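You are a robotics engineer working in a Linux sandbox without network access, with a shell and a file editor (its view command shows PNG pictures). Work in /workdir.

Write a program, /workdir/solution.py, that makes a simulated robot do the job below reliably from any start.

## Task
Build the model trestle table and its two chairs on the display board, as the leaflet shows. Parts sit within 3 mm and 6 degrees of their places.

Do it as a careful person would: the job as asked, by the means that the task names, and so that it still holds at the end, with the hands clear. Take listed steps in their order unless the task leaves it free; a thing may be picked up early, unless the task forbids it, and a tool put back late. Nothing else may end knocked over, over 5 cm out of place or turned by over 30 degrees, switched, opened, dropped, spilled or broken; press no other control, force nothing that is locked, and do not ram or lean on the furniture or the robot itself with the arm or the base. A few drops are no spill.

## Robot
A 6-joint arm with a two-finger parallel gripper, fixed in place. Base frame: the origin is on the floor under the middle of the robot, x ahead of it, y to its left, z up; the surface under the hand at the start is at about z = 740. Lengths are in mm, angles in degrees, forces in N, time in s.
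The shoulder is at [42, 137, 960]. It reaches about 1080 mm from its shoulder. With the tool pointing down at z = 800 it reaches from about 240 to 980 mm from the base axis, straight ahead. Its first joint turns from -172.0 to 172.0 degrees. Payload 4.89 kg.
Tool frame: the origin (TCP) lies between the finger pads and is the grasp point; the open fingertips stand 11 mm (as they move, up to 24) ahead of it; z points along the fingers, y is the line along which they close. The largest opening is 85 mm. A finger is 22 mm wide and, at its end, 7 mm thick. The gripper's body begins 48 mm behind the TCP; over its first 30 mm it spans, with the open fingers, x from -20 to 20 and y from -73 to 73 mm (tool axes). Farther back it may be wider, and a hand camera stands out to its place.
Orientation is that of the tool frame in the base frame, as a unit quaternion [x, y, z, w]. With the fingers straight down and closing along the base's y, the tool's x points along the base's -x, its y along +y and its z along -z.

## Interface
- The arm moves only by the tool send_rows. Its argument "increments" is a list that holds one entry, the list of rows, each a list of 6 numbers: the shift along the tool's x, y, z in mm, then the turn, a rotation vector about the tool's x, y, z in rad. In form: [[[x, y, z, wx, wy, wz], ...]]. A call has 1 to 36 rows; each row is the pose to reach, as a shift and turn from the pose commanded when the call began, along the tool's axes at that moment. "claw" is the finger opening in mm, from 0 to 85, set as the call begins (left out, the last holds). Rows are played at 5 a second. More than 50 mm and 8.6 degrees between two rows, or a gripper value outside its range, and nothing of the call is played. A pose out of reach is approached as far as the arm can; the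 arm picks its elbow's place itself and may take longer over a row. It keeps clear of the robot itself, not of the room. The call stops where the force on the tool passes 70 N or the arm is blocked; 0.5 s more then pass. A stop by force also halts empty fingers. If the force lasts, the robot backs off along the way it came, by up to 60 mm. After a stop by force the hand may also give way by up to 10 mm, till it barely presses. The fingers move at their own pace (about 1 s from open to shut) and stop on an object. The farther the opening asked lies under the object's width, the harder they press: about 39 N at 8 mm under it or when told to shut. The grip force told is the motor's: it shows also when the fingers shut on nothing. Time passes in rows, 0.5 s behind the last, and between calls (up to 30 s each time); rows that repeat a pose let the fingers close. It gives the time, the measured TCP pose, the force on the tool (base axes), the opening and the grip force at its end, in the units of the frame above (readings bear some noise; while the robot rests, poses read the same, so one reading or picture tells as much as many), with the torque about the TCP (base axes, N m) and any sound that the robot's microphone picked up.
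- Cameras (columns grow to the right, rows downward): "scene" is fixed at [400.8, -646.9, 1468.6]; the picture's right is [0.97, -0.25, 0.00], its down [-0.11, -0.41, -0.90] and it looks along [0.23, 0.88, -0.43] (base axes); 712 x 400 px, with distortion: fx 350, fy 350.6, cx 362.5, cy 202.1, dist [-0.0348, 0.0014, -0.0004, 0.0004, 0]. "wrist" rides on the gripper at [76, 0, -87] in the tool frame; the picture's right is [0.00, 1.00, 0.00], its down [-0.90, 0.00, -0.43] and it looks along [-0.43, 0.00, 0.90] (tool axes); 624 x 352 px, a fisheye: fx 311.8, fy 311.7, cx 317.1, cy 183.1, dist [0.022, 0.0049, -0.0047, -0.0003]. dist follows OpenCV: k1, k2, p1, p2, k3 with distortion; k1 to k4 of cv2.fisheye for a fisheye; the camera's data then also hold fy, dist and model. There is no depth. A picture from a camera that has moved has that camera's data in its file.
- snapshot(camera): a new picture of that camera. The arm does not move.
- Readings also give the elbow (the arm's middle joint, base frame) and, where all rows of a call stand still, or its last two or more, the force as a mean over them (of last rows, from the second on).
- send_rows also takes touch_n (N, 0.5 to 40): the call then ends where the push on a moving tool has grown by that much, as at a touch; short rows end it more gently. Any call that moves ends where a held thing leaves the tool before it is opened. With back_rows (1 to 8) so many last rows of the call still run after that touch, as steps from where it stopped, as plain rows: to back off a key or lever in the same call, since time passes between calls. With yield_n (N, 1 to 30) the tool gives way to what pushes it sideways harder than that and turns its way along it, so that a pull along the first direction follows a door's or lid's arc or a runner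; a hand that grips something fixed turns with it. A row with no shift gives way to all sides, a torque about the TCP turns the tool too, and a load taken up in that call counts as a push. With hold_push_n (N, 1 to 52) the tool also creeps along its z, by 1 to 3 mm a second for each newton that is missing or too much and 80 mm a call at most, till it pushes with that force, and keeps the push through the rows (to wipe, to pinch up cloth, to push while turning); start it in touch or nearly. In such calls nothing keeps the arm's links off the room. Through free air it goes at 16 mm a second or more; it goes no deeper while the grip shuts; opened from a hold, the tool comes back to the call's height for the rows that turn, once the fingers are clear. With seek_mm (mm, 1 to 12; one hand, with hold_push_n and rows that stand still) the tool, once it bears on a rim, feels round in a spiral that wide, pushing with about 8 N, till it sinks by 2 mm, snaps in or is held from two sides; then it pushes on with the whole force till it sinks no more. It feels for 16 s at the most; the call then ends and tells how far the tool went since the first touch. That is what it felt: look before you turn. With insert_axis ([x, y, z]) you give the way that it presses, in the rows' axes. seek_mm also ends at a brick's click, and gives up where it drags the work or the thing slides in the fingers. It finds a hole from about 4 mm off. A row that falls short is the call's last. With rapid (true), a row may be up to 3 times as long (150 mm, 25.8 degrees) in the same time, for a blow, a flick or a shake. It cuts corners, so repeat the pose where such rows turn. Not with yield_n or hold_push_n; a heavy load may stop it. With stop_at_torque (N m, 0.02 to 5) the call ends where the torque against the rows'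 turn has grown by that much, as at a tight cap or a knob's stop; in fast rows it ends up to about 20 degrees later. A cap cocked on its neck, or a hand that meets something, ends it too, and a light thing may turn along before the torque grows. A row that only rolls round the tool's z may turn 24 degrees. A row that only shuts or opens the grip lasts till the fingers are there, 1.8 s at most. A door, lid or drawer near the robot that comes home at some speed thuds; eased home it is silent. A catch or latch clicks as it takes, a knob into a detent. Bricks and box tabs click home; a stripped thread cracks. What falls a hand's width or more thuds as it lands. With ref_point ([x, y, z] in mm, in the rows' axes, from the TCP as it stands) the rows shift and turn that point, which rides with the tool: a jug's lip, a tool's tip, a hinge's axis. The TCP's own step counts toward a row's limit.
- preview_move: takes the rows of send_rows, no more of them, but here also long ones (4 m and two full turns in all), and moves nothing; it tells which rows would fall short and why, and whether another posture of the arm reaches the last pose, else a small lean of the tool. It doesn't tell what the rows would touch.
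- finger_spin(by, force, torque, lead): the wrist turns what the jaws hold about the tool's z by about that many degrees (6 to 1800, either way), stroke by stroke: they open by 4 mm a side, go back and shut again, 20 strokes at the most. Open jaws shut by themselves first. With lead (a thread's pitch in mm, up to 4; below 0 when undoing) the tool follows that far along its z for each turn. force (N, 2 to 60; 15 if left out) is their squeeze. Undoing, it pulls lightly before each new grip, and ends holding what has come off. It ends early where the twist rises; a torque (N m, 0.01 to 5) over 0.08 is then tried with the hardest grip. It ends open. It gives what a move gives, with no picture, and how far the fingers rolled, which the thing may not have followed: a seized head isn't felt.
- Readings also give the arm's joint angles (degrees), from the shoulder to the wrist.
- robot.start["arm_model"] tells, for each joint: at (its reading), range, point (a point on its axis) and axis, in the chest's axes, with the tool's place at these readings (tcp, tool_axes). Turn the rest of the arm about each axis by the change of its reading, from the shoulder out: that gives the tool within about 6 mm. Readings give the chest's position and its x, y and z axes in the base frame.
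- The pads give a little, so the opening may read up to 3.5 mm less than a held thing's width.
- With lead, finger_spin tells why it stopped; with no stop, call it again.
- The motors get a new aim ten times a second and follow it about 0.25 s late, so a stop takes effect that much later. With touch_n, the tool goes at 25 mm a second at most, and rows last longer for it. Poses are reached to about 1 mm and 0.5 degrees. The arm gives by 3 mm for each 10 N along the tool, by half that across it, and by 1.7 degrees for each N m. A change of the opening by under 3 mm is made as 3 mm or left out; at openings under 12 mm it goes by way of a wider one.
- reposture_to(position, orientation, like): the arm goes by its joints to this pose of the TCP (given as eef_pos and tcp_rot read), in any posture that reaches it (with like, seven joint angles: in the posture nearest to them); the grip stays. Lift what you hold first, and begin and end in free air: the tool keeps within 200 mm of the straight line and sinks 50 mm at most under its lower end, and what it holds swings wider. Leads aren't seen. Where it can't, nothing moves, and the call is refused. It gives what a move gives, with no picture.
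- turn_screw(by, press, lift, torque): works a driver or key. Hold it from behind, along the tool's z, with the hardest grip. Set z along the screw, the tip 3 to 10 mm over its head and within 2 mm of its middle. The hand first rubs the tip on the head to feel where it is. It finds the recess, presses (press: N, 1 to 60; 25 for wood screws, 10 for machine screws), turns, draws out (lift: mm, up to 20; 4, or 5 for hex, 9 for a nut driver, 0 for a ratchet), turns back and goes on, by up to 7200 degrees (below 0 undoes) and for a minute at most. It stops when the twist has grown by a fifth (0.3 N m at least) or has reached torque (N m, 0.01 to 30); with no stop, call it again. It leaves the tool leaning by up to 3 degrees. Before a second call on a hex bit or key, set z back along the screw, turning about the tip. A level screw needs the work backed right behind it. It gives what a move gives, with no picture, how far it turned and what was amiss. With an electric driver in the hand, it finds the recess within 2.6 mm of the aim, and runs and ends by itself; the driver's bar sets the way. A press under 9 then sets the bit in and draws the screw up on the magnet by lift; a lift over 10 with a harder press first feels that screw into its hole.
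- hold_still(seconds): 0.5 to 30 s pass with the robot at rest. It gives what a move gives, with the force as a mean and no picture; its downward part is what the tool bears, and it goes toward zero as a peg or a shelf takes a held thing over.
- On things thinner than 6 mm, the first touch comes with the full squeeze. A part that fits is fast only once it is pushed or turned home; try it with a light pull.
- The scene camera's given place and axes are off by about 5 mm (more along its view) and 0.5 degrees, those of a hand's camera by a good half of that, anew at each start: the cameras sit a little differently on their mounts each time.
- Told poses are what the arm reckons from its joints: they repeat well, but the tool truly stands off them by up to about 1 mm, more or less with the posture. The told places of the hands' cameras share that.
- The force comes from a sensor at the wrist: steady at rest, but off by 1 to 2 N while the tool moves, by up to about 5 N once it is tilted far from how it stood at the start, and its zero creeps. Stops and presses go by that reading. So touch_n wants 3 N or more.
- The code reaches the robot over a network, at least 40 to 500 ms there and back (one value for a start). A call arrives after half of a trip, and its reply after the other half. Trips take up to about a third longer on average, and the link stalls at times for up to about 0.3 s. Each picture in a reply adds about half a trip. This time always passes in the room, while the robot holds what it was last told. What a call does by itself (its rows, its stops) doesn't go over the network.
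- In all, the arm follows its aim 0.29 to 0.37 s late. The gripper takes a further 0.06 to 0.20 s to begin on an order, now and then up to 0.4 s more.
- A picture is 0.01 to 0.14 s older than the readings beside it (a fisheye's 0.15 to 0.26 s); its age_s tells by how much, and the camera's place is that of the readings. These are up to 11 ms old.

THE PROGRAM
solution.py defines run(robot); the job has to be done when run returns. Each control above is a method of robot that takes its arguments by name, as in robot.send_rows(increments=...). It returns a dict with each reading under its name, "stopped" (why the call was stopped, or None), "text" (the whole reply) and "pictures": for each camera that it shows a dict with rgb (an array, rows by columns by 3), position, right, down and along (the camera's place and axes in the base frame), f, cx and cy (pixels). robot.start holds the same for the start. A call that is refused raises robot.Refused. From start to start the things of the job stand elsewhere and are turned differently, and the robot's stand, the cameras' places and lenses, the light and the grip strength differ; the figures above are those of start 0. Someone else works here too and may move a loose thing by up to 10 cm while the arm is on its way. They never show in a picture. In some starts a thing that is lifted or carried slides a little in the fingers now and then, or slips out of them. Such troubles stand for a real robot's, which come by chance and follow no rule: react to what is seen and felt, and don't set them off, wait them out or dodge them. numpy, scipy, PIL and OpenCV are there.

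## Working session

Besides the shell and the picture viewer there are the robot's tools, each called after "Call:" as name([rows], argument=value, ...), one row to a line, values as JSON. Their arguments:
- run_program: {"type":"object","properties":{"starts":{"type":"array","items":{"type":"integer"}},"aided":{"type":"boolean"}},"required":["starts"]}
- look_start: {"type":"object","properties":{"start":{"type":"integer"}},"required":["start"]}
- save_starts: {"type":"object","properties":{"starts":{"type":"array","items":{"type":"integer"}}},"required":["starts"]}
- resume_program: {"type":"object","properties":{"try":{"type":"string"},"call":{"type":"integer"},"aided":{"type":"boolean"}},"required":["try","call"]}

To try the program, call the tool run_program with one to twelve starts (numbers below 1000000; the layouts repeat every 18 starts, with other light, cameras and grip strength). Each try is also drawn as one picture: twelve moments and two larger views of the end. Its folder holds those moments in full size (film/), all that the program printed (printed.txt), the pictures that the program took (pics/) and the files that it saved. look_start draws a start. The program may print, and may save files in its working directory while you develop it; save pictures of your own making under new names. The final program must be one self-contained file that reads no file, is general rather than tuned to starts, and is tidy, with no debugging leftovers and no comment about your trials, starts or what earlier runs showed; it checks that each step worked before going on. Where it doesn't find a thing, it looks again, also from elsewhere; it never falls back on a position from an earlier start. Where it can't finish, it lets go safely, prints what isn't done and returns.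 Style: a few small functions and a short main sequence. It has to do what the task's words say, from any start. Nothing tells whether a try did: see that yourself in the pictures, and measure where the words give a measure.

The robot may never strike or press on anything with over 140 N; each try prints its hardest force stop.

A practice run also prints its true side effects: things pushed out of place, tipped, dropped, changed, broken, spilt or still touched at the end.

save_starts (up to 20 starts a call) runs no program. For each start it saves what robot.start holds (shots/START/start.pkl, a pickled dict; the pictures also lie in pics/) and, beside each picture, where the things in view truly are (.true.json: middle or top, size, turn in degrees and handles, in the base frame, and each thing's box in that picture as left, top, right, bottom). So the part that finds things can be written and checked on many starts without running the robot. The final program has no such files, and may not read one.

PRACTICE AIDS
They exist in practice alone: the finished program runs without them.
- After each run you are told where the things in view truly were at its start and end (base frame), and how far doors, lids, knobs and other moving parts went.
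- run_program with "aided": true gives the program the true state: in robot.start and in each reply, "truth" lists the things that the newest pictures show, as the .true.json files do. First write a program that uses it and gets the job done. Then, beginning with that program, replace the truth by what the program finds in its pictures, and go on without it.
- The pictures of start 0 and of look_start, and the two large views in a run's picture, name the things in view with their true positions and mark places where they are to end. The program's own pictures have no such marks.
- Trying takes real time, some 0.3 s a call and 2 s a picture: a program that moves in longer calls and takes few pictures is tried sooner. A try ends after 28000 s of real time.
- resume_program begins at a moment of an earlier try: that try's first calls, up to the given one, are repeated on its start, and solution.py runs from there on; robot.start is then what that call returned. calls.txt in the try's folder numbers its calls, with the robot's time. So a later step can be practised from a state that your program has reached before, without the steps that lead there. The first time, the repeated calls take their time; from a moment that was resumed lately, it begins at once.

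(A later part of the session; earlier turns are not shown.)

```bash
cd /workdir && cat src/65_scene.py src/70_plan.py
```

```text
# ---------------------------------------------------------------- the bench and what lies on it

PITCH = 2.5
PLAN = grid((-720, -440), (720, 440), PITCH)    # the bench's plane round the board, in the board's frame


@dataclass(eq=False)
class Part:
    kind: str
    pose: np.ndarray
    score: float = 0.0
    built: bool = False

    @property
    def shape(self):
        return SHAPES[self.kind]

    @property
    def middle(self):
        return apply(self.pose, self.shape.middle)


def mosaic(views, points, image_of):
    """The median, over the views that see them, of an image's values at a grid of points."""
    layers = [np.ma.array(values, mask=np.broadcast_to(~view.sees(points).T, values.T.shape).T)
              for view in views for values in [view.sample(image_of(view), points)]]
    return np.ma.median(np.ma.stack(layers), 0).filled(np.nan)


def longest_run(flags):
    """The first and last index of the longest run of true flags."""
    gaps = np.r_[-1, np.flatnonzero(~flags), len(flags)]
    k = np.diff(gaps).argmax()
    return gaps[k] + 1, gaps[k + 1] - 1


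def redness(hues):
    """Above zero for the kit's wood and leather; the hues are counted from the bench's."""
    return hues @ [1, 0.3] - 0.055


class Scene:
    """The board, the bench's outline, the leaflet and its steps, the parts, and what else the fingers have met."""

    def __init__(self, board, views, steps):
        self.board, self.steps, self.parts, self.fixtures, self.bumps = board, steps, [], [(BOARD, board)], []
        hues = mosaic(views, apply(board, PLAN), lambda view: view.hues)
        beside = (abs(PLAN[..., :2]) < [450, 220]).all(2) & (hues[..., 1] < -0.2)
        views[0].camera.tint = np.median(hues[beside], 0)
        hues -= views[0].camera.tint
        front, back = longest_run((redness(hues) > 0).mean(1) < 0.6)
        left, right = longest_run((abs(hues[front:back]) < [0.05, 0.09]).all(2).mean(0) > 0.08)
        self.low, self.high = PLAN[front, left + 8, :2], PLAN[back, right - 9, :2]
        on_bench = ((PLAN[..., :2] > self.low + 8) & (PLAN[..., :2] < self.high - 8)).all(2)
        self.add_leaflet(on_bench & (hues[..., 1] > 0.22) & (abs(PLAN[..., :2]) > BOARD.high[:2] + 20).any(2))

    def add_leaflet(self, white):
        """It stands behind the board and leans back from its lower edge."""
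        white = cv2.morphologyEx(np.uint8(white), cv2.MORPH_OPEN, np.ones((5, 5)))
        labels = cv2.connectedComponents(white)[1]
        sizes = np.bincount(labels.ravel(), white.ravel())
        if sizes.max() > 1500:
            points = PLAN[labels == sizes.argmax()]
            left, right = (points[np.argmin(points @ [0.45 * side, 1, 0])] for side in (1, -1))
            self.fixtures.append((LEAFLET, self.board @ shift(*(left + right) / 2) @ turn(Z, heading(right - left))))

    def bodies(self, *without):
        return self.fixtures + [(part.shape, part.pose) for part in self.parts if part not in without]

    def loose(self, kind=None):
        return [part for part in self.parts if not part.built and kind in (None, part.kind)]

    def wood(self, view):
        """For each pixel 1 where it shows a part, -1 where it doesn't, and 0 where colour can't tell."""
        if view.wood is None:
            frame = grid(self.low, self.high + 1, 4)
            outline = np.vstack([frame[0], frame[:, -1], frame[-1, ::-1], frame[::-1, 0]])
            known = cv2.fillPoly(0 * view.clear, [np.int32(view.pixels(apply(self.board, outline)))], 1) & view.clear
            known &= 1 - view.cover([apply(pose, shape.corners[[0, 1, 2, 3, -4, -3, -2, -1]])
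                                     for shape, pose in self.fixtures if shape is LEAFLET])
            hues = view.hues - view.camera.tint
            glare = (hues[..., 1] > 0.15) & (redness(hues) < 0.02) & (view.cover([apply(self.board, BOARD.rings[0])]) == 0)
            view.wood = np.float32(np.tanh(redness(hues) / 0.025) * known * ~glare)
        return view.wood


# ---------------------------------------------------------------- finding parts

VOXEL = 3.0


def probes(kind, pose):
    """Forty points in the wood of a part at this pose, then forty in the air beside them."""
    shape, random = SHAPES[kind], np.random.default_rng(0)
    points = random.uniform(shape.low, shape.high, (1000, 3))
    inside = apply(pose, points[shape.distance(points)[:, shape.tones == WOOD].min(1) < -0.5][:40])
    points = inside[random.integers(40, size=1500)] + random.uniform(-20, 20, (1500, 3)) * [1, 1, 0]
    corners = apply(pose, shape.corners)
    distance = np.maximum(corners.min(0) - points, points - corners.max(0))[:, :2].max(1)
    return np.vstack([inside, points[(distance > 4.5) & (distance < 9)][:40]])


def resting(kind, rotation, level=0.0):
    """The pose of a part turned so, with its middle over the origin and its lowest corner at this level."""
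    shape = SHAPES[kind]
    return shift(*-apply(rotation, shape.middle)[:2], level - apply(rotation, shape.corners)[:, 2].min()) @ rotation


def occupancy(scene, views, low, high):
    """Voxels over a rectangle of the bench: toward 1 where all views show wood, toward -1 where any doesn't."""
    volume, masks = [], []
    for view in views:
        size = 2 * int(7 * view.focal[0] / (view.eye[2] - BENCH_Z)) + 1
        disc = cv2.getStructuringElement(cv2.MORPH_ELLIPSE, (size, size))
        sure = np.float32(cv2.blur(scene.wood(view), (3, 3)) > 0.5)
        whole = cv2.morphologyEx(cv2.dilate(sure, np.ones((3, 3))), cv2.MORPH_CLOSE, disc)
        masks.append(np.where(scene.wood(view), 0.6 * sure + 1.4 * whole - 1, 0))
    for z in np.arange(0, 84, VOXEL):
        points = apply(scene.board, grid(low, high, VOXEL, z))
        values = np.array([view.sample(mask, points) for view, mask in zip(views, masks)])
        volume.append(np.clip(np.minimum(values, 2 * values).sum(0) / ((values != 0).sum(0) + 0.1), -1, 1))
    return np.float32(volume)


def guesses(scene, views, low, high, kinds):
    """Parts, in each way that they can lie, where their wood fills occupied voxels and has free ones round it."""
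    volume = occupancy(scene, views, low, high)
    _, rows, columns = volume.shape
    occupied = [np.flatnonzero(layer > 0) for layer in volume]
    for kind in kinds:
        for (rotation, oddness), level in product(RESTS[kind], LEVELS[kind]):
            rest = resting(kind, rotation, level)
            points = probes(kind, rest)
            best, yaws = np.zeros((2, rows * columns), np.float32)
            for yaw in np.linspace(0, 180, int(np.hypot(*points.T[:2]).max() * 0.6), endpoint=False):
                cells = np.int32(np.round(apply(turn(Z, yaw), points) / VOXEL))
                offsets = cells @ [1, columns, rows * columns]
                places = occupied[cells[0, 2]] - cells[0, :2] @ [1, columns]
                places = places[(places >= 0) & (places < best.size)]
                places = places[volume.take(places[:, None] + offsets[1:9], mode='clip').sum(1) > 0]
                values = volume.take(places[:, None] + offsets, mode='clip').reshape(-1, 2, 40)
                scores = (values.sum(2) / (0.75 * (values != 0).sum(2) + 10)) @ [1, -1]
                better = scores > best[places]
                best[places[better]], yaws[places[better]] = scores[better], yaw
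            peaks = best == cv2.dilate(best.reshape(rows, columns), np.ones((9, 9))).ravel()
            for place in np.flatnonzero(peaks & (best > 1.0)):
                spot = shift(*low + VOXEL * np.array([place % columns, place // columns]))
                yield Part(kind, scene.board @ spot @ turn(Z, yaws[place]) @ rest, best[place] - oddness)


def likeness(scene, part, views, others):
    """The area (mm2) of unexplained wood, holes and pale pegs that the part accounts for, and its whole area."""
    gain, area, pitch = 0.0, 0.0, 2.5 if part.kind == 'plank' else 1.4
    for view in views:
        sight = unit(part.middle - view.eye)
        across = unit(np.cross(part.pose[:3, 0] + 1e-6, sight))
        axes = np.array([np.cross(sight, across), across, sight])
        corners = (apply(part.pose, part.shape.corners) - view.eye) @ axes.T
        distance = corners[:, 2].mean()
        corners *= distance / corners[:, 2:]
        rays = unit(grid(corners.min(0), corners.max(0), pitch, distance).reshape(-1, 3) @ axes)
        depth, tone, _ = cast([(part.shape, part.pose)], view.eye, rays)
        rays, depth, tone = (a[tone != BENCH] for a in (rays, depth, tone))
        other_depth, other_tone, _ = cast(others, view.eye, rays)
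        wood, grey = (view.sample(image, view.eye + rays) for image in (scene.wood(view), view.grey))
        shown = (depth < other_depth) & (wood != 0)
        if (shown & (tone == WOOD)).any():
            darkness = np.log((np.median(grey[shown & (tone == WOOD)]) + 5) / (grey + 5))
            wood = np.where(other_tone == WOOD, np.minimum(wood, 0.2), wood)
            peg, hole = np.maximum(wood, 0) * (-12 * darkness.clip(-0.4, 0) - 1), 8 * darkness.clip(0, 0.8) - 2.2
            worth = np.select([tone == PALE, tone == HOLE], [peg, hole], wood)
            gain, area = gain + worth[shown].sum(), area + shown.sum()
    return np.array([gain, area]) * pitch ** 2 / len(views)


def nearest_views(views, point, count=4):
    return sorted((view for view in views if view.sees(point)), key=lambda view: np.linalg.norm(view.eye - point))[:count]


def nearby(bodies, part, reach=70):
    """The bodies that come so close to the part."""
    span = np.linalg.norm(part.shape.high - part.shape.middle) + reach
    return [(shape, pose) for shape, pose in bodies if box_distance(shape, pose, part.middle) < span]


def box_distance(shape, pose, points):
    local = apply(inv(pose), points)
    return np.maximum(shape.low - local, local - shape.high).max(-1)


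def best_fit(scene, rivals, views, others, least=0.25):
    """Of several readings of one thing the one that the pictures bear out best, fitted; None if none does."""
    others, fits, tried = nearby(others, rivals[0]), [], []
    gains = np.array([likeness(scene, part, views, others)[0] for part in rivals])
    for rival in [rivals[k] for k in np.argsort(-gains) if gains[k] > max(200 * least, 0.25 * gains.max())]:
        if len(tried) == 7 or tried.count(rival.kind) == 2:
            continue
        tried.append(rival.kind)
        pose, quality = refine(rival.shape, rival.pose, views, (4, 4, 4, 4, 6, 6), others, (6, 3))
        for flip in [np.eye(4)] + LOOKALIKES.get(rival.kind, []) * int(quality > 0.25):
            if rival.kind in BARS and tilt(pose @ flip) > 150:
                continue
            twin = Part(rival.kind, *refine(rival.shape, pose @ flip, views, (2, 2, 2, 4, 4, 4), others, (4, 3)))
            gain, area = likeness(scene, twin, views, others)
            print('     ', twin.kind, round(tilt(twin.pose)), round(rival.score, 2), round(gain), round(area), round(twin.score, 2)) if DEBUG else 0  #DBG
            if gain > least * max(600, area) and twin.score > 0.33:
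                fits.append((gain * twin.score, twin))
    return max(fits, key=lambda fit: fit[0], default=(0, None))[1]


def detect(scene, views, low, high, kinds, others):
    """The parts that the views show within a rectangle of the bench, apart from the others that are known."""
    pool, found = sorted(guesses(scene, views, low, high, kinds), key=lambda part: -part.score), []
    middles = np.array([part.middle for part in pool]).reshape(-1, 3)
    covers = np.array([covered(part.shape, part.pose, middles) for part in pool])
    left = np.ones(len(pool), bool)
    for shape, pose in others:
        left &= ~covered(shape, pose, middles) | (shape is BOARD)
    while left.any():
        lead = left.argmax()
        rivals = [pool[k] for k in np.flatnonzero(left & (covers[lead] | covers[:, lead]))]
        rivals = [part for k, part in enumerate(rivals) if sum(part.kind == ahead.kind for ahead in rivals[:k]) < 3]
        near = nearest_views(views, middles[lead])
        part = best_fit(scene, rivals, near, others + [(part.shape, part.pose) for part in found]) if near else None
        print('  ->', part and (part.kind, part.middle.round())) if DEBUG else 0  #DBG
        found += [part] if part else []
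        left &= ~(covered(part.shape, part.pose, middles) if part else covers[lead])
        left[lead] = False
    return found


def covered(shape, pose, points):
    """Which points lie in, over or under a body's box."""
    return box_distance(shape, pose, points * [1, 1, 0] + apply(pose, shape.middle) * Z) < 5


def settled(scene, part, views):
    """The part's pose, squared up with the bench, the board or a rack if it lies there as good as flat."""
    heights, rests = apply(part.pose, part.shape.corners)[:, 2], []
    levels = (DECK,) if covered(BOARD, scene.board, part.middle) else LEVELS[part.kind]
    for (rotation, _), level in product(RESTS[part.kind], levels):
        yaw = heading((part.pose @ inv(rotation))[:3, 0])
        rests.append(shift(*part.middle[:2], BENCH_Z) @ turn(Z, yaw) @ resting(part.kind, rotation, level))
    misses = [abs(apply(rest, part.shape.corners)[:, 2] - heights).max() for rest in rests]
    dbg('settle', min(misses), tilt(part.pose), heights.min() - BENCH_Z)  #DBG
    if min(misses) > 5:
        return part.pose
    others = nearby(scene.bodies(part), part)
    return refine(part.shape, rests[np.argmin(misses)], views, (2, 2, 0.01, 0.01, 0.01, 3), others, (4, 3))[0]


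def offset(shape, a, b):
    """How far a shape's corners lie apart, at most, between two poses."""
    return np.linalg.norm(apply(a - b, shape.corners), axis=1).max()


def close(shape, goal, pose, proud):
    """Whether a pose is as good as the goal, if it may stand so much higher or lower."""
    pose = shift(z=np.clip(goal[2, 3] - pose[2, 3], -proud, proud)) @ pose
    distance, angle = gap(goal, pose)
    return distance < 2.6 and angle < 4.5 + 1.3 * proud and offset(shape, goal, pose) < 4 + proud / 2


def track(scene, part, views):
    """Fit a loose part anew; tells whether it is still there."""
    fit = best_fit(scene, [part], views, scene.bodies(part), 0.1)
    if fit:
        part.pose, part.score = fit.pose, fit.score
        part.pose = settled(scene, part, views)
    return bool(fit)


def complete(scene, views, low, high):
    """Add the parts that are missing from the scene, as far as the views show them within a rectangle."""
    for _ in range(2):
        lacking = {kind: count - sum(part.kind == kind for part in scene.parts) for kind, count in COUNTS.items()}
        kinds, surplus = [kind for kind in lacking if lacking[kind]], False
        for part in sorted(detect(scene, views, low, high, kinds, scene.bodies()), key=lambda part: -part.score):
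            surplus |= not lacking[part.kind]
            if lacking[part.kind]:
                lacking[part.kind] -= 1
                scene.parts.append(part)
        if not surplus or not any(lacking.values()):
            break


# ---------------------------------------------------------------- choosing a grip

STANDOFF = 40.0         # how far back from a grip the hand stops to look
RELEASE = 7.0           # how much wider than a part the fingers open to let it go


class Relief:
    """How high things stand on the bench, on a 1 mm grid, widened by several safety margins."""
    MARGINS = (2, 4, 9, 20)
    LOW, SIZE = np.array([-900, -600]), np.array([1800, 1200])

    def __init__(self, scene, bodies):
        self.to_grid = shift(*-self.LOW) @ inv(scene.board)
        top = np.full(self.SIZE[::-1], 300, np.float32)
        for beyond, height in ((130, 70), (50, 0)):
            (left, _), (right, back) = np.int32([scene.low - self.LOW - beyond, scene.high - self.LOW + beyond])
            top[:back - beyond, max(left, 0):right] = height
        solids = [apply(self.to_grid @ pose, corners) for shape, pose in bodies for corners in shape.rings]
        for corners in sorted(solids, key=lambda corners: corners[:, 2].max()):
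            cv2.fillConvexPoly(top, cv2.convexHull(np.int32(16 * corners[:, :2])), max(0.0, corners[:, 2].max()), shift=4)
        self.layers = np.array([cv2.dilate(top, np.ones((2 * margin - 1,) * 2)) for margin in self.MARGINS])

    def rise(self, pose, points, margin):
        """How far the points must be raised to be clear; margin is an index, for all of them or for each."""
        points = apply(self.to_grid @ pose, points)
        x, y = np.clip(np.int32(points[:, :2] + 0.5), 0, self.SIZE - 1).T
        return (self.layers[margin, y, x] - points[:, 2] + 3 * (margin > 0)).max()


@lru_cache(maxsize=None)
def sweep(shut, opening):
    """Points of the hand as it comes in open and shuts, and the margin that each needs."""
    points = np.vstack([hand_shape(shut).points] + [hand_shape(opening).points - back * Z for back in (0, 15, STANDOFF)])
    points = points[points[:, 2] > -260]
    return points, np.int32(points[:, 2] < -30) + (points[:, 2] < -75)


@dataclass
class Plan:
    grip: np.ndarray           # the tool in the part's frame, once the fingers are shut
    approach: np.ndarray       # the same before they shut; closing squares up a part that they meet askew
    width: float               # the part's width between the fingers
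    span: float                # the room that it takes there before
    cost: float
    opening: float = 0.0
    goal: np.ndarray = None    # where the part goes
    short: float = 0.0         # how far above that the fingers have to let go


def grips(part, skews):
    """All the ways to take the part as it lies, whether or not there is room."""
    for axis, middle, size, cost in HANDLES[part.kind]:
        closing, size = np.eye(3)[axis], np.array(size)
        face = np.array(list(product(np.linspace(-0.45, 0.45, 10), repeat=3))) * size * (1 - closing)
        for angle, skew in product(range(0, 360, 5), skews):
            ahead = apply(turn(closing, angle), Y if axis == 2 else -Z)
            if (part.pose[:3, :3] @ ahead)[2] > -0.5:
                continue
            across, extent = np.cross(closing, ahead), min(abs(ahead) @ size / 2, 16)
            askew = shift(*middle) @ turn(part.pose[2, :3], skew) @ shift(*-np.array(middle))
            span = (size[axis] + 30 * np.sin(np.radians(abs(skew)))) / np.cos(np.radians(skew))
            for bite in np.arange(3 - extent, extent + 2.1 * (abs(ahead).max() < 0.99), 1.0 if extent < 7 else 2.0):
                area = np.mean((abs(face @ across) < 11) & (face @ ahead < bite)) * size.prod() / size[axis]
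                for side in BOTH * int(area > 45):
                    grip = shift(*middle + ahead * (bite - tip_reach(size[axis])))
                    grip[:3, :3] = np.transpose([side * across, side * closing, ahead])
                    yield Plan(grip, askew @ grip, size[axis], span, cost + 250 / area + abs(skew) / 4)


def strain(tools, lift):
    """A cost for the arm's posture at these poses and so far above them; infinite out of reach."""
    (low, roll), (high, _) = posture(tools), posture(shift(z=lift) @ tools)
    lean = np.degrees(np.arccos(np.clip(-tools[..., 2, 2], -1, 1)))
    cost = lean / 20 + (lean / 50) ** 2 + (roll / 130) ** 2 + np.maximum(0, low - 795) / 15
    return np.where((np.maximum(low, high) > 812) | (low < 300) | (abs(roll) > 150), np.inf, cost)


def room_to_take(part, plan, relief):
    """How wide the fingers can open for this grip, and a cost if that is tight; None if they don't fit."""
    tool = part.pose @ plan.approach
    for play in (14, 8):
        opening = min(85, plan.span + play)
        points, margin = sweep(round(plan.width), round(opening))
        if relief.rise(tool, points, margin) < -1.2:
            return opening, (play < 14) + 0.7 * (relief.rise(tool, points, margin + 1) > 3)
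    return None


def plan_move(part, goals, relief, spare=0.0, skews=(0,)):
    """The best grip for one of the goals (pose, cost), with the fingers stopping up to spare mm short; or None."""
    plans, best = list(grips(part, skews)), None
    if not plans or not goals:
        return None
    costs = np.array([plan.cost for plan in plans]) + strain(part.pose @ np.array([plan.approach for plan in plans]), 20)
    tools = np.array([goal for goal, _ in goals]) @ np.array([plan.grip for plan in plans])[:, None]
    costs = costs[:, None] + strain(tools, SINK[part.kind] + 20) + [cost for _, cost in goals]
    room = lru_cache(maxsize=None)(lambda k: room_to_take(part, plans[k], relief))
    for cost, k, g in sorted((costs[k, g], k, g) for k in range(len(plans)) for g in np.argsort(costs[k])[:2]):
        if cost >= (best.cost if best else np.inf):
            break
        points, margin = sweep(round(plans[k].width), round(plans[k].span + RELEASE))
        short = max(0.0, relief.rise(tools[k, g], points, margin) + 1)
        if short <= spare and room(k):
            cost += room(k)[1] + 0.15 * short + 0.5 * (relief.rise(tools[k, g], points, margin + 1) > 3 + short)
            if not best or cost < best.cost:
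                best = replace(plans[k], cost=cost, opening=room(k)[0], goal=goals[g][0], short=short)
    return best


def surroundings(scene, part, *without, also=()):
    """The relief of all but this part; a part that lies raised has its rack under and beside it."""
    corners = apply(inv(scene.board) @ part.pose, part.shape.corners)
    low, high = corners.min(0), corners.max(0)
    rack = Shape(block(*(low + high)[:2] / 2, 0, *(high - low)[:2] + 40, np.clip(low[2], 1, 12)), pitch=50)
    return Relief(scene, scene.bodies(part, *without) + scene.bumps + [(rack, scene.board)] * int(low[2] > 2) + list(also))


def plan_step(scene, part, *without):
    """The best move of a part to the next place for its kind; None if there is none."""
    step = next(step for step in scene.steps if step.kind == part.kind and not step.part)
    goals = [(goal, 0) for goal in step.goals(scene.board, step.cant)]
    return plan_move(part, goals, surroundings(scene, part, *without), 5 if step.cant else 0)


def effort(scene, part, *without, also=()):
    """What it costs to take a part at all."""
    plan = plan_move(part, [(part.pose, 0)], surroundings(scene, part, *without, also=also), np.inf)
    return plan.cost if plan else np.inf


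def neighbours(scene, part, point):
    """The other loose parts round a point, nearest first."""
    distances = {other: box_distance(other.shape, other.pose, point) for other in scene.loose() if other is not part}
    return sorted((other for other in distances if distances[other] < 150), key=distances.get)


def shut_in(scene, part, goal):
    """The loose parts that would be much harder to take once this part stands at its goal."""
    return [other for other in neighbours(scene, part, goal[:3, 3])
            if effort(scene, other, part, also=[(part.shape, goal)]) > effort(scene, other) + 4]


def in_the_way(scene, step):
    """The loose parts that lie on a step's place."""
    goal = step.goal(scene.board)
    return [part for part in scene.loose() if covered(SHAPES[step.kind], goal, apply(part.pose, part.shape.points)).any()]


# ---------------------------------------------------------------- free places on the bench

def clearance(scene, views):
    """For each point of the bench's plan, how far the bare bench reaches round it."""
    roughness = mosaic(views, apply(scene.board, PLAN), lambda view: view.roughness)
    inside = ((PLAN[..., :2] > scene.low) & (PLAN[..., :2] < scene.high)).all(2)
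    bare = inside & (roughness < np.nanpercentile(roughness[inside], 25) + 0.08)
    bare &= (abs(PLAN[..., :2]) > BOARD.high[:2] + 15).any(2)
    return cv2.distanceTransform(np.uint8(bare), cv2.DIST_L2, 5) * PITCH


def free_places(scene, kind, rotation, room):
    """For each heading the best bare place (pose, cost) for a part that is turned so."""
    spots, places = PLAN[::6, ::6][room[::6, ::6] > 15], []
    far = np.linalg.norm(apply(scene.board, spots)[:, :2] - SHOULDER[:2], axis=1)
    for yaw in range(0, 360, 30):
        rest = turn(Z, yaw) @ resting(kind, rotation)
        cells = np.int32((spots[:, None] + apply(rest, SHAPES[kind].points[::4]) - PLAN[0, 0]) / PITCH)
        free = room[cells[..., 1].clip(0, len(room) - 1), cells[..., 0].clip(0, room.shape[1] - 1)].min(1)
        costs = 40 / (free.clip(0, 50) + 5) + ((far - 600) / 200) ** 2 + np.where(free < 3, np.inf, 0)
        if len(costs) and np.isfinite(costs.min()):
            places.append((scene.board @ shift(*spots[costs.argmin()]) @ rest, costs.min()))
    return places


def plan_aside(scene, part, room):
    """A move to a bare place from which the part is easy to build in, or at least lies nearer to upright."""
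    def sequel(pose):
        plan = plan_step(scene, replace(part, pose=pose), part)
        return plan.cost if plan else 20 + tilt(pose) / 10

    choices = [[(pose, cost + sequel(pose)) for pose, cost in free_places(scene, part.kind, rotation, room)]
               for rotation, oddness in RESTS[part.kind] if not oddness or 45 < tilt(rotation) < min(tilt(part.pose) + 20, 100)]
    if part.kind in BARS and tilt(part.pose) > 45:
        choices += [[(pose, cost + 8) for pose, cost in free_places(scene, part.kind, turn(X, 48 * side), room)] for side in BOTH]
    relief = surroundings(scene, part)
    for skews in ((0,), (-24, -12, 12, 24)):
        plans = [plan for places in choices for plan in [plan_move(part, places, relief, 3, skews)] if plan]
        if plans:
            return min(plans, key=lambda plan: plan.cost)
    return None


# ---------------------------------------------------------------- the leaflet's steps

@dataclass(eq=False)
class Step:
    """One part's place: on the board or one earlier part, or else across two earlier parts."""
    kind: str
    offset: np.ndarray
    on: tuple = ()
    cant: float = 0.0       # it goes in rolled by so much, which lifts the inner finger off its neighbour
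    part: Part = None

    def goal(self, board):
        """The pose for the part, from where the parts under it truly stand."""
        poses = [(step.part.pose if step.part else step.goal(board)) @ self.offset for step in self.on] or [board @ self.offset]
        if len(poses) == 1:
            return shift(*poses[0][:3, 3]) @ turn(Z, heading(poses[0][:3, 0]))
        goal, length = (poses[0] + poses[1]) / 2, unit((poses[1] - poses[0])[:3, 3])
        width = unit(np.cross(goal[:3, 2], length))
        goal[:3, :3] = np.transpose([length, width, np.cross(length, width)])
        return goal

    def goals(self, board, cant):
        """The goal each way round that fits, rolled by cant."""
        return [self.goal(board) @ turn(X, cant) @ turn(Z, flip) for flip in ((0,) if self.kind == 'frame' else (0, 180))]

    def goal_near(self, board, pose, cant=0.0):
        """The goal that is turned the same way round as this pose."""
        return min(self.goals(board, cant), key=lambda goal: gap(goal, pose)[1])


def leaflet_steps():
    def each(kind, offset, under):
        return [Step(kind, offset, (step,)) for step in under]

    frames = [Step('frame', shift(58 * side, 74.8, DECK - 5)) for side in BOTH]
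    splats = each('splat', shift(0, 21.15, 49), frames)
    feet = [Step('foot', shift(78 * side, TABLE_Y, DECK) @ turn(Z, 90)) for side in BOTH]
    lowers = each('lower', shift(z=12), feet)
    uppers = each('upper', shift(z=38.8), lowers)
    bearers = each('bearer', shift(z=29.7), uppers)
    return (frames + each('seat', shift(0, -3.95, 53.5), frames) + splats + each('crest', shift(z=57.5), splats)
            + feet + lowers + [Step('stretcher', shift(z=29.8), tuple(lowers))] + uppers + bearers
            + [Step('plank', shift(46.2 * k, 0, 8.9), tuple(bearers), -8 * k) for k in (0, 1, -1)])
```

```bash
cd /workdir && cat src/80_hands.py src/90_main.py; cat dev/dbg.py dev/mk.py dev/lib.py
```

```text
# ---------------------------------------------------------------- looking, taking and putting

FINGERTIP = Shape(block(0, 0, 0, 18, 6, 1))
TRIALS = ((0, 0), (0, 0), (1.3, 0), (-1.3, 0), (0, 1.2), (0, -1.2), (2.6, 0), (-2.6, 0))   # mm off the aim, to feel for a joint


class Worker:
    """The arm at the bench, with what it knows of the scene and what it holds."""

    def __init__(self, arm, scene):
        self.arm, self.scene, self.surveys = arm, scene, 0
        self.held = None                       # the part in the fingers
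        self.grasp = self.first_grasp = None   # its pose in the tool frame, now and as it was gripped
        self.bite, self.origin = 0.0, None     # its width between the fingers, and where it was taken from

    def load(self, opening):
        """Points of the hand and of what it holds, in the tool frame."""
        points = hand_shape(round(opening)).points
        return np.vstack([points, apply(self.grasp, self.held.shape.points)]) if self.held else points

    def go(self, goal, opening=None):
        """Travel to a pose, over everything that stands on the way; the fingers take the opening up there."""
        relief = Relief(self.scene, self.scene.bodies(self.held))
        points = np.vstack([self.load(self.arm.width), self.load(opening or self.arm.width)])
        hang = max(pose[2, 3] - apply(pose, points)[:, 2].min() for pose in (self.arm.pose, goal))
        for height in BENCH_Z + hang + np.arange(50, 330, 10):
            if all(relief.rise(pose, points, 3) < -12 for pose in crossing(self.arm.pose, goal, height)):
                break
        return self.arm.travel(goal, height, opening)

    # Looking

    def look_at_board(self):
        """A picture, with the arm's own small error taken out by means of the board in it."""
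        view = self.arm.look()
        if self.held:
            self.held.pose = view.tool @ self.grasp
        board, quality = refine(BOARD, self.scene.board, [view], (1, 1, 0.7, 0.1, 0.1, 0.2), self.scene.bodies()[1:], (4, 3),
                                shift(*view.tool[:3, 3]))
        view.fix = self.scene.board @ inv(board)
        dbg('fix', tw(inv(view.tool) @ view.fix @ view.tool), quality)  #DBG
        return view

    def views_of(self, part, distance=None):
        """Two pictures of a part's place from different sides, where least stands in the way."""
        distance = distance or max(210, 1.1 * np.linalg.norm(part.shape.high - part.shape.low))
        others, options, views = self.scene.bodies(part), [], []
        relief, points = Relief(self.scene, others), apply(part.pose, part.shape.points[::5])
        for swing in (-60, 60, -90, 90, -30, 30):
            for farther in range(0, 200, 20):
                tool = vantage(part.middle, bearing(part.middle) + swing, distance + farther, -4)
                if relief.rise(tool, hand_shape(85).points, 3) < -10:
                    break
            eye = apply(tool, MOUNT[:3, 3])
            hidden = cast(others, eye, unit(points - eye))[0] < np.linalg.norm(points - eye, axis=1) - 1
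            options.append((hidden.mean() + farther / 300 + abs(abs(swing) - 60) / 200, swing, tool))
        pairs = [(a, b) for a, b in product(options, options) if b[1] - a[1] >= 90]
        for _, _, tool in min(pairs, key=lambda pair: pair[0][0] + pair[1][0]):
            self.go(tool, 85)
            views.append(self.look_at_board() if covered(BOARD, self.scene.board, part.middle) else self.arm.look())
        return views

    def inspect(self, part):
        """Measure a loose part from close by, and tell whether it is there; if not, search for it."""
        before = part.pose  #DBG
        if track(self.scene, part, self.views_of(part)):
            dbg('inspect', part.kind, tw(inv(before) @ part.pose), part.score, 'z', part.pose[2, 3] - BENCH_Z, 'tilt', tilt(part.pose))  #DBG
            return True
        print(f'the {part.kind} is not where it was seen')
        self.search(part)
        return False

    def search(self, part):
        """Forget a part, and look for it round about its last place."""
        part.pose = shift(z=BENCH_Z + 20 - part.middle[2]) @ part.pose
        views, centre = self.views_of(part, 340), apply(inv(self.scene.board), part.middle)[:2]
        self.scene.parts.remove(part)
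        self.scene.bumps.clear()
        complete(self.scene, views, np.maximum(centre - 230, self.scene.low), np.minimum(centre + 230, self.scene.high))

    def survey(self):
        """Pictures of the whole bench, each time from other places."""
        self.surveys += 1
        self.go(withdrawn(self.arm.pose, BENCH_Z + 230), 85)
        return survey(self.arm, self.scene.board, (0, 50, -50)[self.surveys % 3])

    def measure_held(self, view, margin):
        """Fit the held part in the fingers; a slide is believed if it fits better by the margin. Tells whether it shows."""
        part, tool, others = self.held, view.fix @ view.tool, self.scene.bodies(self.held)
        pads = tool @ shift(z=tip_reach(self.bite) - 8)
        note('held', self, view)  #DBG

        def slid(drop, angle):
            guess = pads @ shift(*-drop * tool[2, :3] * [1, 0, 1]) @ turn(Y, angle) @ inv(pads) @ tool @ self.first_grasp
            return refine(part.shape, guess, [view], (0.6, 0.4, 1, 0.5, 2, 0.5), others, (5, 3), pads)

        pose, quality = refine(part.shape, tool @ self.grasp, [view], (0.8, 0.6, 0.12, 0.7, 0.8, 0.7), others, (5, 3), pads)
        other, better = max((slid(*start) for start in product((0.5, 2.5, 4.5, 7), range(-8, 9, 4))), key=lambda fit: fit[1])
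        dbg('held', tw(inv(tool) @ pose @ inv(self.grasp)), quality, 'loose', tw(inv(pads) @ other @ inv(self.first_grasp) @ inv(tool) @ pads)[[0, 2, 4]], better)  #DBG
        if better > quality + margin:
            dbg('SLID', tw(inv(pads) @ other @ inv(self.first_grasp) @ inv(tool) @ pads), quality, better)  #DBG
            pose, quality = other, better
        self.grasp, part.pose = inv(tool) @ pose, pose
        return quality > 0.1

    def follow(self, step, views):
        """Fit the parts that a step builds on; the bearers rock on their trestles, and the planks with them."""
        scene = self.scene
        for part in (under.part for under in step.on):
            rock = 2.0 if part.kind == 'bearer' else 0.05
            pose, quality = refine(part.shape, part.pose, views, (0.3, 0.3, 0.05 + rock / 10, 0.05, rock, 0.4),
                                   scene.bodies(part), (4, 3), part.pose @ shift(z=-16 * rock))
            dbg('under', part.kind, tw(inv(part.pose) @ pose), quality, 'tilt', tilt(pose))  #DBG
            if quality > 0.35:
                part.pose = pose
        for plank in (other for other in scene.steps if other.kind == 'plank' and other.part):
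            plank.part.pose = plank.goal(scene.board)

    def aim(self, step, plan, margin=0.09):
        """Look, and tell the tool pose that puts the held part in its place; None if the part is lost."""
        view = self.look_at_board()
        if not self.holding() or not self.measure_held(view, margin):
            return None
        self.follow(step, [view])
        return inv(view.fix) @ step.goal_near(self.scene.board, plan.goal, step.cant) @ inv(self.grasp)

    def sits(self, step, part, views, proud=0.0):
        """Whether a part that was let go sits in its place, or in its joint no more than proud above it."""
        self.follow(step, views)
        goal, others = step.goal_near(self.scene.board, part.pose), self.scene.bodies(part)
        slack = np.array([0.7, 0.7, 0.7, 1, 1, 1]) * len(views)
        part.pose, quality = max((refine(part.shape, guess, views, slack, others, (6, 3)) for guess in (part.pose, goal)),
                                 key=lambda fit: fit[1])
        home, as_good = refine(part.shape, goal, views, (0.2, 0.2, 0.1, 0.2, 0.2, 0.2), others, (3,))
        dbg('verify', tw(inv(goal) @ part.pose), quality, 'offset', offset(part.shape, goal, part.pose), 'home', as_good, offset(part.shape, goal, home))  #DBG
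        if not close(part.shape, goal, part.pose, proud) and as_good > 0.85 * quality:
            part.pose = home
        if quality < 0.25 or not close(part.shape, goal, part.pose, proud):
            return False
        part.pose = shift(*part.pose[:2, 3], goal[2, 3]) @ turn(Z, heading(part.pose[:3, 0]))
        part.pose = part.pose @ inv(goal) @ step.goal(self.scene.board)
        return True

    # Handling

    def holding(self):
        return self.held is not None and self.arm.width > self.bite - 3.5

    def reach_in(self, part, plan):
        """Bring the open fingers round a part; tells whether it was still there and nothing was in the way."""
        arm, scene = self.arm, self.scene
        self.go(part.pose @ plan.approach @ shift(z=-STANDOFF), plan.opening)
        pose, quality = refine(part.shape, part.pose, [arm.look()], (1.5, 1.5, 0.1, 0.1, 0.1, 1.5), scene.bodies(part), (6, 3))
        dbg('pregrasp', tw(inv(part.pose) @ pose), quality)  #DBG
        if quality < 0.4 * part.score or gap(pose, part.pose)[0] > 3:
            return False
        part.pose, tool = pose, pose @ plan.approach
        arm.move(tool, step=4, rest=1, touch_n=4)
        dbg('down', tw(inv(tool) @ arm.pose), arm.force, arm.stopped)  #DBG
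        if gap(arm.pose, tool)[0] < 2.5:
            return True
        print(f'the fingers met something beside the {part.kind}')
        if arm.stopped:
            scene.bumps += [(FINGERTIP, arm.pose @ shift(0, side * (plan.opening / 2 + 4), tip_reach(plan.opening))) for side in BOTH]
        arm.move(tool @ shift(z=-STANDOFF), step=10)
        return False

    def take(self, part, plan):
        """Grip a part and lift it; tells whether it is in the fingers."""
        arm = self.arm
        if not self.reach_in(part, plan):
            return False
        arm.grip(max(0, plan.width - 10))
        dbg('grip', plan.width, arm.width, arm.reply['gripper_force'], arm.force)  #DBG
        error = untwist(inv(arm.pose) @ part.pose @ plan.approach)
        self.grasp = self.first_grasp = twist(error * [1, 0, 1, 0, 1, 0]) @ inv(plan.grip)
        self.held, self.bite, self.origin = part, plan.width, part.pose
        note('ref', self)  #DBG
        if self.holding() and arm.width < plan.span + 3.5 and arm.move(withdrawn(arm.pose, arm.pose[2, 3] + 20), step=5):
            self.scene.bumps.clear()
            return True
        print(f'the {part.kind} was not gripped as planned')
        self.let_go(plan.opening - plan.width)
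        return False

    def let_go(self, play=RELEASE):
        """Open the fingers so much wider than the part, and draw them back."""
        self.arm.grip(min(85, self.bite + play))
        self.held.pose, self.held = self.arm.pose @ self.grasp, None
        self.arm.move(withdrawn(self.arm.pose @ shift(z=-STANDOFF), 0), step=10, rest=2)

    def set_down(self, pose):
        """Stand the held part at a free place, or search for it if it has fallen from the fingers."""
        part, tool = self.held, pose @ inv(self.grasp)
        if self.holding() and self.go(shift(z=25) @ tool):
            self.arm.move(shift(z=-3) @ tool, step=2.5, rest=1, touch_n=4)
        lost = not self.holding()
        dbg('set down', tw(inv(tool) @ self.arm.pose), (self.arm.stopped or '')[:60], 'lost' if lost else '')  #DBG
        self.let_go()
        if lost:
            print(f'the {part.kind} has slipped from the fingers')
            self.search(part)

    def put_back(self):
        self.set_down(self.origin)

    def lower(self, step, tool, short):
        """Lower the held part into its joint by touch; tells whether it went down all the way."""
        arm, sink, up = self.arm, SINK[step.kind], step.goal(self.scene.board)[:3, 2]
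        end = shift(*up * (short - (1 if short else 2.5))) @ tool
        arm.move(shift(*up * (sink + 1.5)) @ tool, end, step=1.5, rest=1, touch_n=5)
        dbg('insert', 'err', tw(inv(tool) @ arm.pose), arm.force, arm.reply['ft_torque'], (arm.stopped or '')[11:40], arm.reply.get('sound'))  #DBG
        if self.holding() and short + 1.5 < arm.pose[2, 3] - tool[2, 3] < sink - 3:
            arm.move(end, step=1, rest=1, touch_n=12)
            dbg('harder', 'err', tw(inv(tool) @ arm.pose), arm.force, arm.reply['ft_torque'], (arm.stopped or '')[11:40], arm.reply.get('sound'))  #DBG
        return arm.pose[2, 3] - tool[2, 3] < short + 2

    def fit(self, step, plan):
        """Carry the held part over its place and work it into its joint; tells whether it is in."""
        arm, sink = self.arm, SINK[step.kind]
        if not self.go(shift(z=sink + 20) @ plan.goal @ inv(self.grasp)):
            return False
        tool = self.aim(step, plan)
        for trial, (x, y) in enumerate(TRIALS):
            if tool is None or not arm.move(shift(z=max(0, tool[2, 3] + sink + 2 - arm.pose[2, 3])) @ arm.pose,
                                            shift(z=sink + 5) @ tool, step=5, rest=2):
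                return False
            tool = self.aim(step, plan, 0.03 if trial == 1 else 0.09)
            if tool is not None and self.lower(step, shift(*x * np.cross(Z, tool[:3, 1]) + y * tool[:3, 1]) @ tool, plan.short):
                tool = self.aim(step, plan, 0.15)
                dbg('in?', tool is not None and offset(self.held.shape, arm.pose @ self.grasp, shift(z=plan.short) @ tool @ self.grasp))  #DBG
                if tool is not None and offset(self.held.shape, arm.pose @ self.grasp, shift(z=plan.short) @ tool @ self.grasp) < 3.5:
                    return True
        return False

    def press(self, bearer):
        """Push both outer planks down on a bearer, one with each fingertip; that also levels the table's top."""
        point, yaw = bearer.pose[:3, 3] + (2 * 8.9 + tip_reach(85)) * Z, heading(bearer.pose[:3, 1])
        tool = min((pointing(point, yaw + turned) for turned in (0, 180)), key=lambda pose: strain(pose, 20))
        self.go(shift(z=12) @ tool, 85)
        self.arm.move(shift(z=-4) @ tool, step=1, rest=1, touch_n=8)
        dbg('pressed', tw(inv(tool) @ self.arm.pose), self.arm.width, (self.arm.stopped or '')[:18])  #DBG
        self.arm.move(withdrawn(tool, tool[2, 3] + STANDOFF), step=10)

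    def square(self, part, thick):
        """Close the fingers loosely round the top of a chair's back, which tips it upright if it leans in its holes."""
        point, yaw = apply(part.pose, [0, 0, 57.5 if part.kind == 'splat' else 16.3]), heading(part.pose[:3, 0])
        tools = [pointing(point, yaw + turned) @ shift(z=8 - tip_reach(thick)) for turned in (0, 180)]
        tool = min(tools, key=lambda pose: strain(pose, 20))
        self.go(shift(z=25) @ tool, thick + 28)
        if self.arm.move(tool, step=4, rest=1, touch_n=4):
            self.arm.grip(thick + 4)
            dbg('squared', tw(inv(tool) @ self.arm.pose), self.arm.width, self.arm.force)  #DBG
            self.arm.grip(thick + 14)
        self.arm.move(withdrawn(tool, tool[2, 3] + STANDOFF), step=10)


# ---------------------------------------------------------------- the job

def set_up(arm, steps):
    """Find the board, calibrate the camera on it, and find the parts."""
    board = find_board(arm)
    board = shift(*board[:2, 3], BENCH_Z) @ turn(Z, heading(board[:3, 0]))
    close = circle_board(arm, board)
    board = calibrate(arm.camera, board, close, (20, 10, 5, 3))
    wide = survey(arm, board)
    scene = Scene(calibrate(arm.camera, board, close + wide, (5, 3)), wide, steps)
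    complete(scene, wide, scene.low, scene.high)
    return scene


def choose(worker, kind):
    """The loose part of this kind that is easiest to build in; the whole bench is searched anew if none is known."""
    scene = worker.scene
    for _ in range(3):
        if scene.loose(kind):
            plans = {part: plan_step(scene, part) for part in scene.loose(kind)}
            return min(plans, key=lambda part: plans[part].cost if plans[part] else np.inf)
        views, scene.parts = worker.survey(), [part for part in scene.parts if part.built]
        complete(scene, views, scene.low, scene.high)
    raise Trouble(f'no {kind} was found')


def set_aside(worker, part):
    """Move a part to a better place or, if it can't be gripped, the neighbour that is in the way."""
    scene = worker.scene
    room = clearance(scene, worker.survey())
    blockers = (other for other in neighbours(scene, part, part.middle) if effort(scene, part, other) < np.inf)
    for mover in chain([part], blockers):
        if not worker.inspect(mover):
            return
        plan = plan_aside(scene, mover, room)
        if plan:
            dbg('aside', mover.kind, tw(plan.grip), plan.opening, plan.cost, 'to', apply(inv(scene.board), plan.goal[:3, 3]), tilt(plan.goal))  #DBG
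            if worker.take(mover, plan):
                worker.set_down(plan.goal)
            return
    print(f'no way was found to move the {part.kind} aside')


def place(worker, step, part, plan):
    """Take a part, fit it and let it go; tells whether it then sits in its place."""
    dbg('plan', step.kind, tw(plan.grip), plan.width, plan.opening, plan.cost, plan.short)  #DBG
    if not worker.take(part, plan):
        return False
    if not worker.fit(step, plan):
        worker.put_back()
        return False
    worker.let_go()
    if not step.cant and worker.sits(step, part, [worker.look_at_board()]):
        return True
    return worker.sits(step, part, worker.views_of(part), 5 if step.cant else 0)


def build(worker, step):
    """Do one step of the leaflet, with several attempts if need be."""
    scene, detours = worker.scene, 0
    if len(step.on) == 2:
        worker.follow(step, worker.views_of(Part(step.kind, step.goal(scene.board))))
    for _ in range(7):
        if step.kind == 'crest':
            worker.square(step.on[0].part, 4.5)
        blocking = in_the_way(scene, step)
        part = next((part for part in blocking if part.kind == step.kind), None) or choose(worker, step.kind)
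        blocking = [other for other in blocking if other is not part]
        blocking += shut_in(scene, part, step.goal(scene.board)) if detours < 3 else []
        if blocking:
            detours += 1
            set_aside(worker, blocking[0])
        elif worker.inspect(part):
            plan = plan_step(scene, part)
            if plan is None or plan.cost > 10 + 5 * detours:
                detours += 1
                set_aside(worker, part)
            elif place(worker, step, part, plan):
                part.built, step.part = True, part
                return
    raise Trouble(f'the {step.kind} could not be fitted')


def firm_up(worker, steps):
    """Press the outer planks home over each bearer, and set the chairs' backs upright."""
    for step in steps[::-1]:
        if step.kind in ('bearer', 'crest'):
            step.part.pose = step.goal(worker.scene.board)
        if step.kind == 'bearer':
            worker.press(step.part)
        if step.kind == 'crest':
            worker.square(step.part, 10.3)


def review(worker, steps):
    """Look over the finished model; a topmost part that doesn't sit in its place counts as loose again."""
    for step in [step for step in steps if step.kind in ('seat', 'crest', 'plank')]:
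        if not worker.sits(step, step.part, worker.views_of(step.part)):
            print(f'a {step.kind} is not in its place')
            step.part.built, step.part = False, None


def run(robot):
    arm, steps, worker = Arm(robot), leaflet_steps(), None
    try:
        #FINAL worker = Worker(arm, set_up(arm, steps))
        worker = resume(arm, steps) or Worker(arm, set_up(arm, steps))  #DBG
        for _ in range(3):
            for step in [step for step in steps if not step.part]:
                checkpoint(worker, steps)  #DBG
                build(worker, step)
            checkpoint(worker, steps)  #DBG
            firm_up(worker, steps)
            review(worker, steps)
            if all(step.part for step in steps):
                break
    except (Trouble, robot.Refused) as trouble:
        print(f'stopped: {trouble}')
        if worker and worker.held:
            worker.put_back()
    arm.move(withdrawn(arm.pose, BENCH_Z + 300))
    flush()  #DBG
    missing = [step.kind for step in steps if not step.part]
    print('not built in: ' + ', '.join(missing) if missing else 'the table and both chairs are built')

import pickle, os, time
DEBUG = 0
np.set_printoptions(precision=2, suppress=True, linewidth=200)
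def tw(T): return untwist(T) * [1, 1, 1, 57.3, 57.3, 57.3]
CALLS = [0]
import builtins
LOG = [None]
def dbg(*a):
    builtins.print(f'[{CALLS[0]}]', *[round(float(x), 2) if isinstance(x, (float, np.floating)) else x for x in a], flush=True, file=LOG[0])
def print(*a, **k):
    builtins.print(*a, **k)
    if LOG[0]: dbg('>>>', *a)
class Counting:
    def __init__(self, robot): self._r = robot
    def __getattr__(self, name):
        f = getattr(self._r, name)
        if name in ('start', 'Refused'): return f
        def g(*a, **k):
            CALLS[0] += 1
            r = f(*a, **k)
            if name == 'snapshot' and r.get('truth') is not None: TRUTH[CALLS[0]] = r['truth']
            if name == 'send_rows' and r.get('sound'): dbg('SOUND', r['sound'])
            return r
        return g
def state_of(worker, steps):
    sc = worker.scene
    return dict(calls=CALLS[0], correction=worker.arm.camera.correction, tint=worker.arm.camera.tint, offset=worker.arm.offset,
                board=sc.board, low=sc.low, high=sc.high, leaflet=[p for s, p in sc.fixtures if s is LEAFLET],
                parts=[(p.kind, p.pose, p.score, p.built) for p in sc.parts],
                steps=[sc.parts.index(s.part) if s.part in sc.parts else None for s in steps])
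STATES, NOTES, TRUTH = [], [], {}
def note(tag, worker, view=None):
    NOTES.append(dict(state_of(worker, worker.scene.steps), tag=tag, grasp=worker.grasp, bite=worker.bite, width=worker.arm.width,
                      held=worker.scene.parts.index(worker.held) if worker.held in worker.scene.parts else None, fix=view.fix if view else np.eye(4)))
def flush():
    pickle.dump(dict(notes=NOTES, truth=TRUTH), open('notes.pkl', 'wb'))
def checkpoint(worker, steps):
    STATES.append(state_of(worker, steps))
    pickle.dump(STATES, open('states.pkl', 'wb'))
    flush()
    dbg('=== step', sum(bool(s.part) for s in steps), 'cpu', round(time.process_time()))
def scene_of(st, steps):
    sc = Scene.__new__(Scene)
    sc.board, sc.low, sc.high = st['board'], st['low'], st['high']
    sc.fixtures = [(BOARD, sc.board)] + [(LEAFLET, p) for p in st['leaflet']]
    sc.steps, sc.bumps = steps, []
    sc.parts = [Part(*p) for p in st['parts']]
    for s, k in zip(steps, st['steps']): s.part = None if k is None else sc.parts[k]
    return sc
RESUME = None
def resume(arm, steps):
    arm.robot = Counting(arm.robot)
    LOG[0] = open('log.txt', 'w')
    if RESUME is None: return None
    st = pickle.loads(RESUME)
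    CALLS[0] = st['calls']
    arm.camera.correction, arm.camera.tint, arm.offset = st['correction'], st['tint'], st['offset']
    arm.read(arm.reply)
    return Worker(arm, scene_of(st, steps))
"""mk.py            -> debug build;  mk.py final -> stripped build;  mk.py RUN K -> debug build resuming at checkpoint K of RUN"""
import sys,glob,pickle,re
src=''.join(open(f).read() for f in sorted(glob.glob('/workdir/src/*.py')))
if sys.argv[1:]==['final']:
    src=''.join(l for l in src.splitlines(True) if not l.rstrip().endswith('#DBG'))
    src=re.sub(r'#FINAL ','',src)
else:
    src+=open('/workdir/dev/dbg.py').read()
    if len(sys.argv)>2:
        st=pickle.load(open(f'/workdir/runs/{sys.argv[1]}/states.pkl','rb'))[int(sys.argv[2])]
        src+=f'RESUME = {pickle.dumps(st)!r}\n'; print('resume at call',st['calls'])
compile(src,'solution.py','exec')
open('/workdir/solution.py','w').write(src)
import sys,os,json,glob,time,pickle
sys.path.insert(0,'/workdir/dev')
from geo import load
from sheet import shots,bright,grid as tile
for f in sorted(os.path.relpath(q,'/workdir') for q in glob.glob('/workdir/src/*.py')):
    exec(compile(open('/workdir/'+f).read(),f,'exec'))
exec(open('/workdir/dev/dbg.py').read())
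np.set_printoptions(precision=2,suppress=True,linewidth=160)
def draw(view,items,box=None,s=3,flip=True):
    """items: list of (shape,pose,others)"""
    a=bright(view.rgb[:,:,::-1]); es=[]
    for shape,pose,others in items:
        es.append((Edges(view,shape,pose,others,3),pose))
    if box is None:
        P=np.vstack([view.pixels(apply(p,sh.corners)) for sh,p,_ in items]); c=(P.min(0)+P.max(0))/2
        box=(c[0],c[1],200,150)
    elif len(box)==2:
        P=np.vstack([view.pixels(apply(p,sh.corners)) for sh,p,_ in items]); c=(P.min(0)+P.max(0))/2
        box=(c[0],c[1],*box)
    u,v,w,h=box; k=-s if flip else s
    M=np.array([[k,0,s*w/2-k*u],[0,k,s*h/2-k*v]],float)
    a=cv2.warpAffine(a,M,(int(w*s),int(h*s)),flags=cv2.INTER_CUBIC)
    for e,pose in es:
        m,wt=e.match(inv(view.pose)@pose,1.)
        for q,ww,t in zip(e.origin@M[:,:2].T+M[:,2],wt,e.trust):
            cv2.circle(a,(int(q[0]*16),int(q[1]*16)),16,(0,255,0) if ww/t>0.3 else (0,0,255),-1,cv2.LINE_AA,4)
    return a
def run_state(run,k=-1):
    st=pickle.load(open(f'/workdir/runs/{run}/states.pkl','rb'))[k]; steps=leaflet_steps()
    cam=Camera(); cam.correction,cam.tint=st['correction'],st['tint']
    return scene_of(st,steps),steps,cam
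def pic(run,n,cam,opening=85): return View(load(f'/workdir/runs/{run}/pics/{int(n):03d}_wrist.png'),opening,cam)
```

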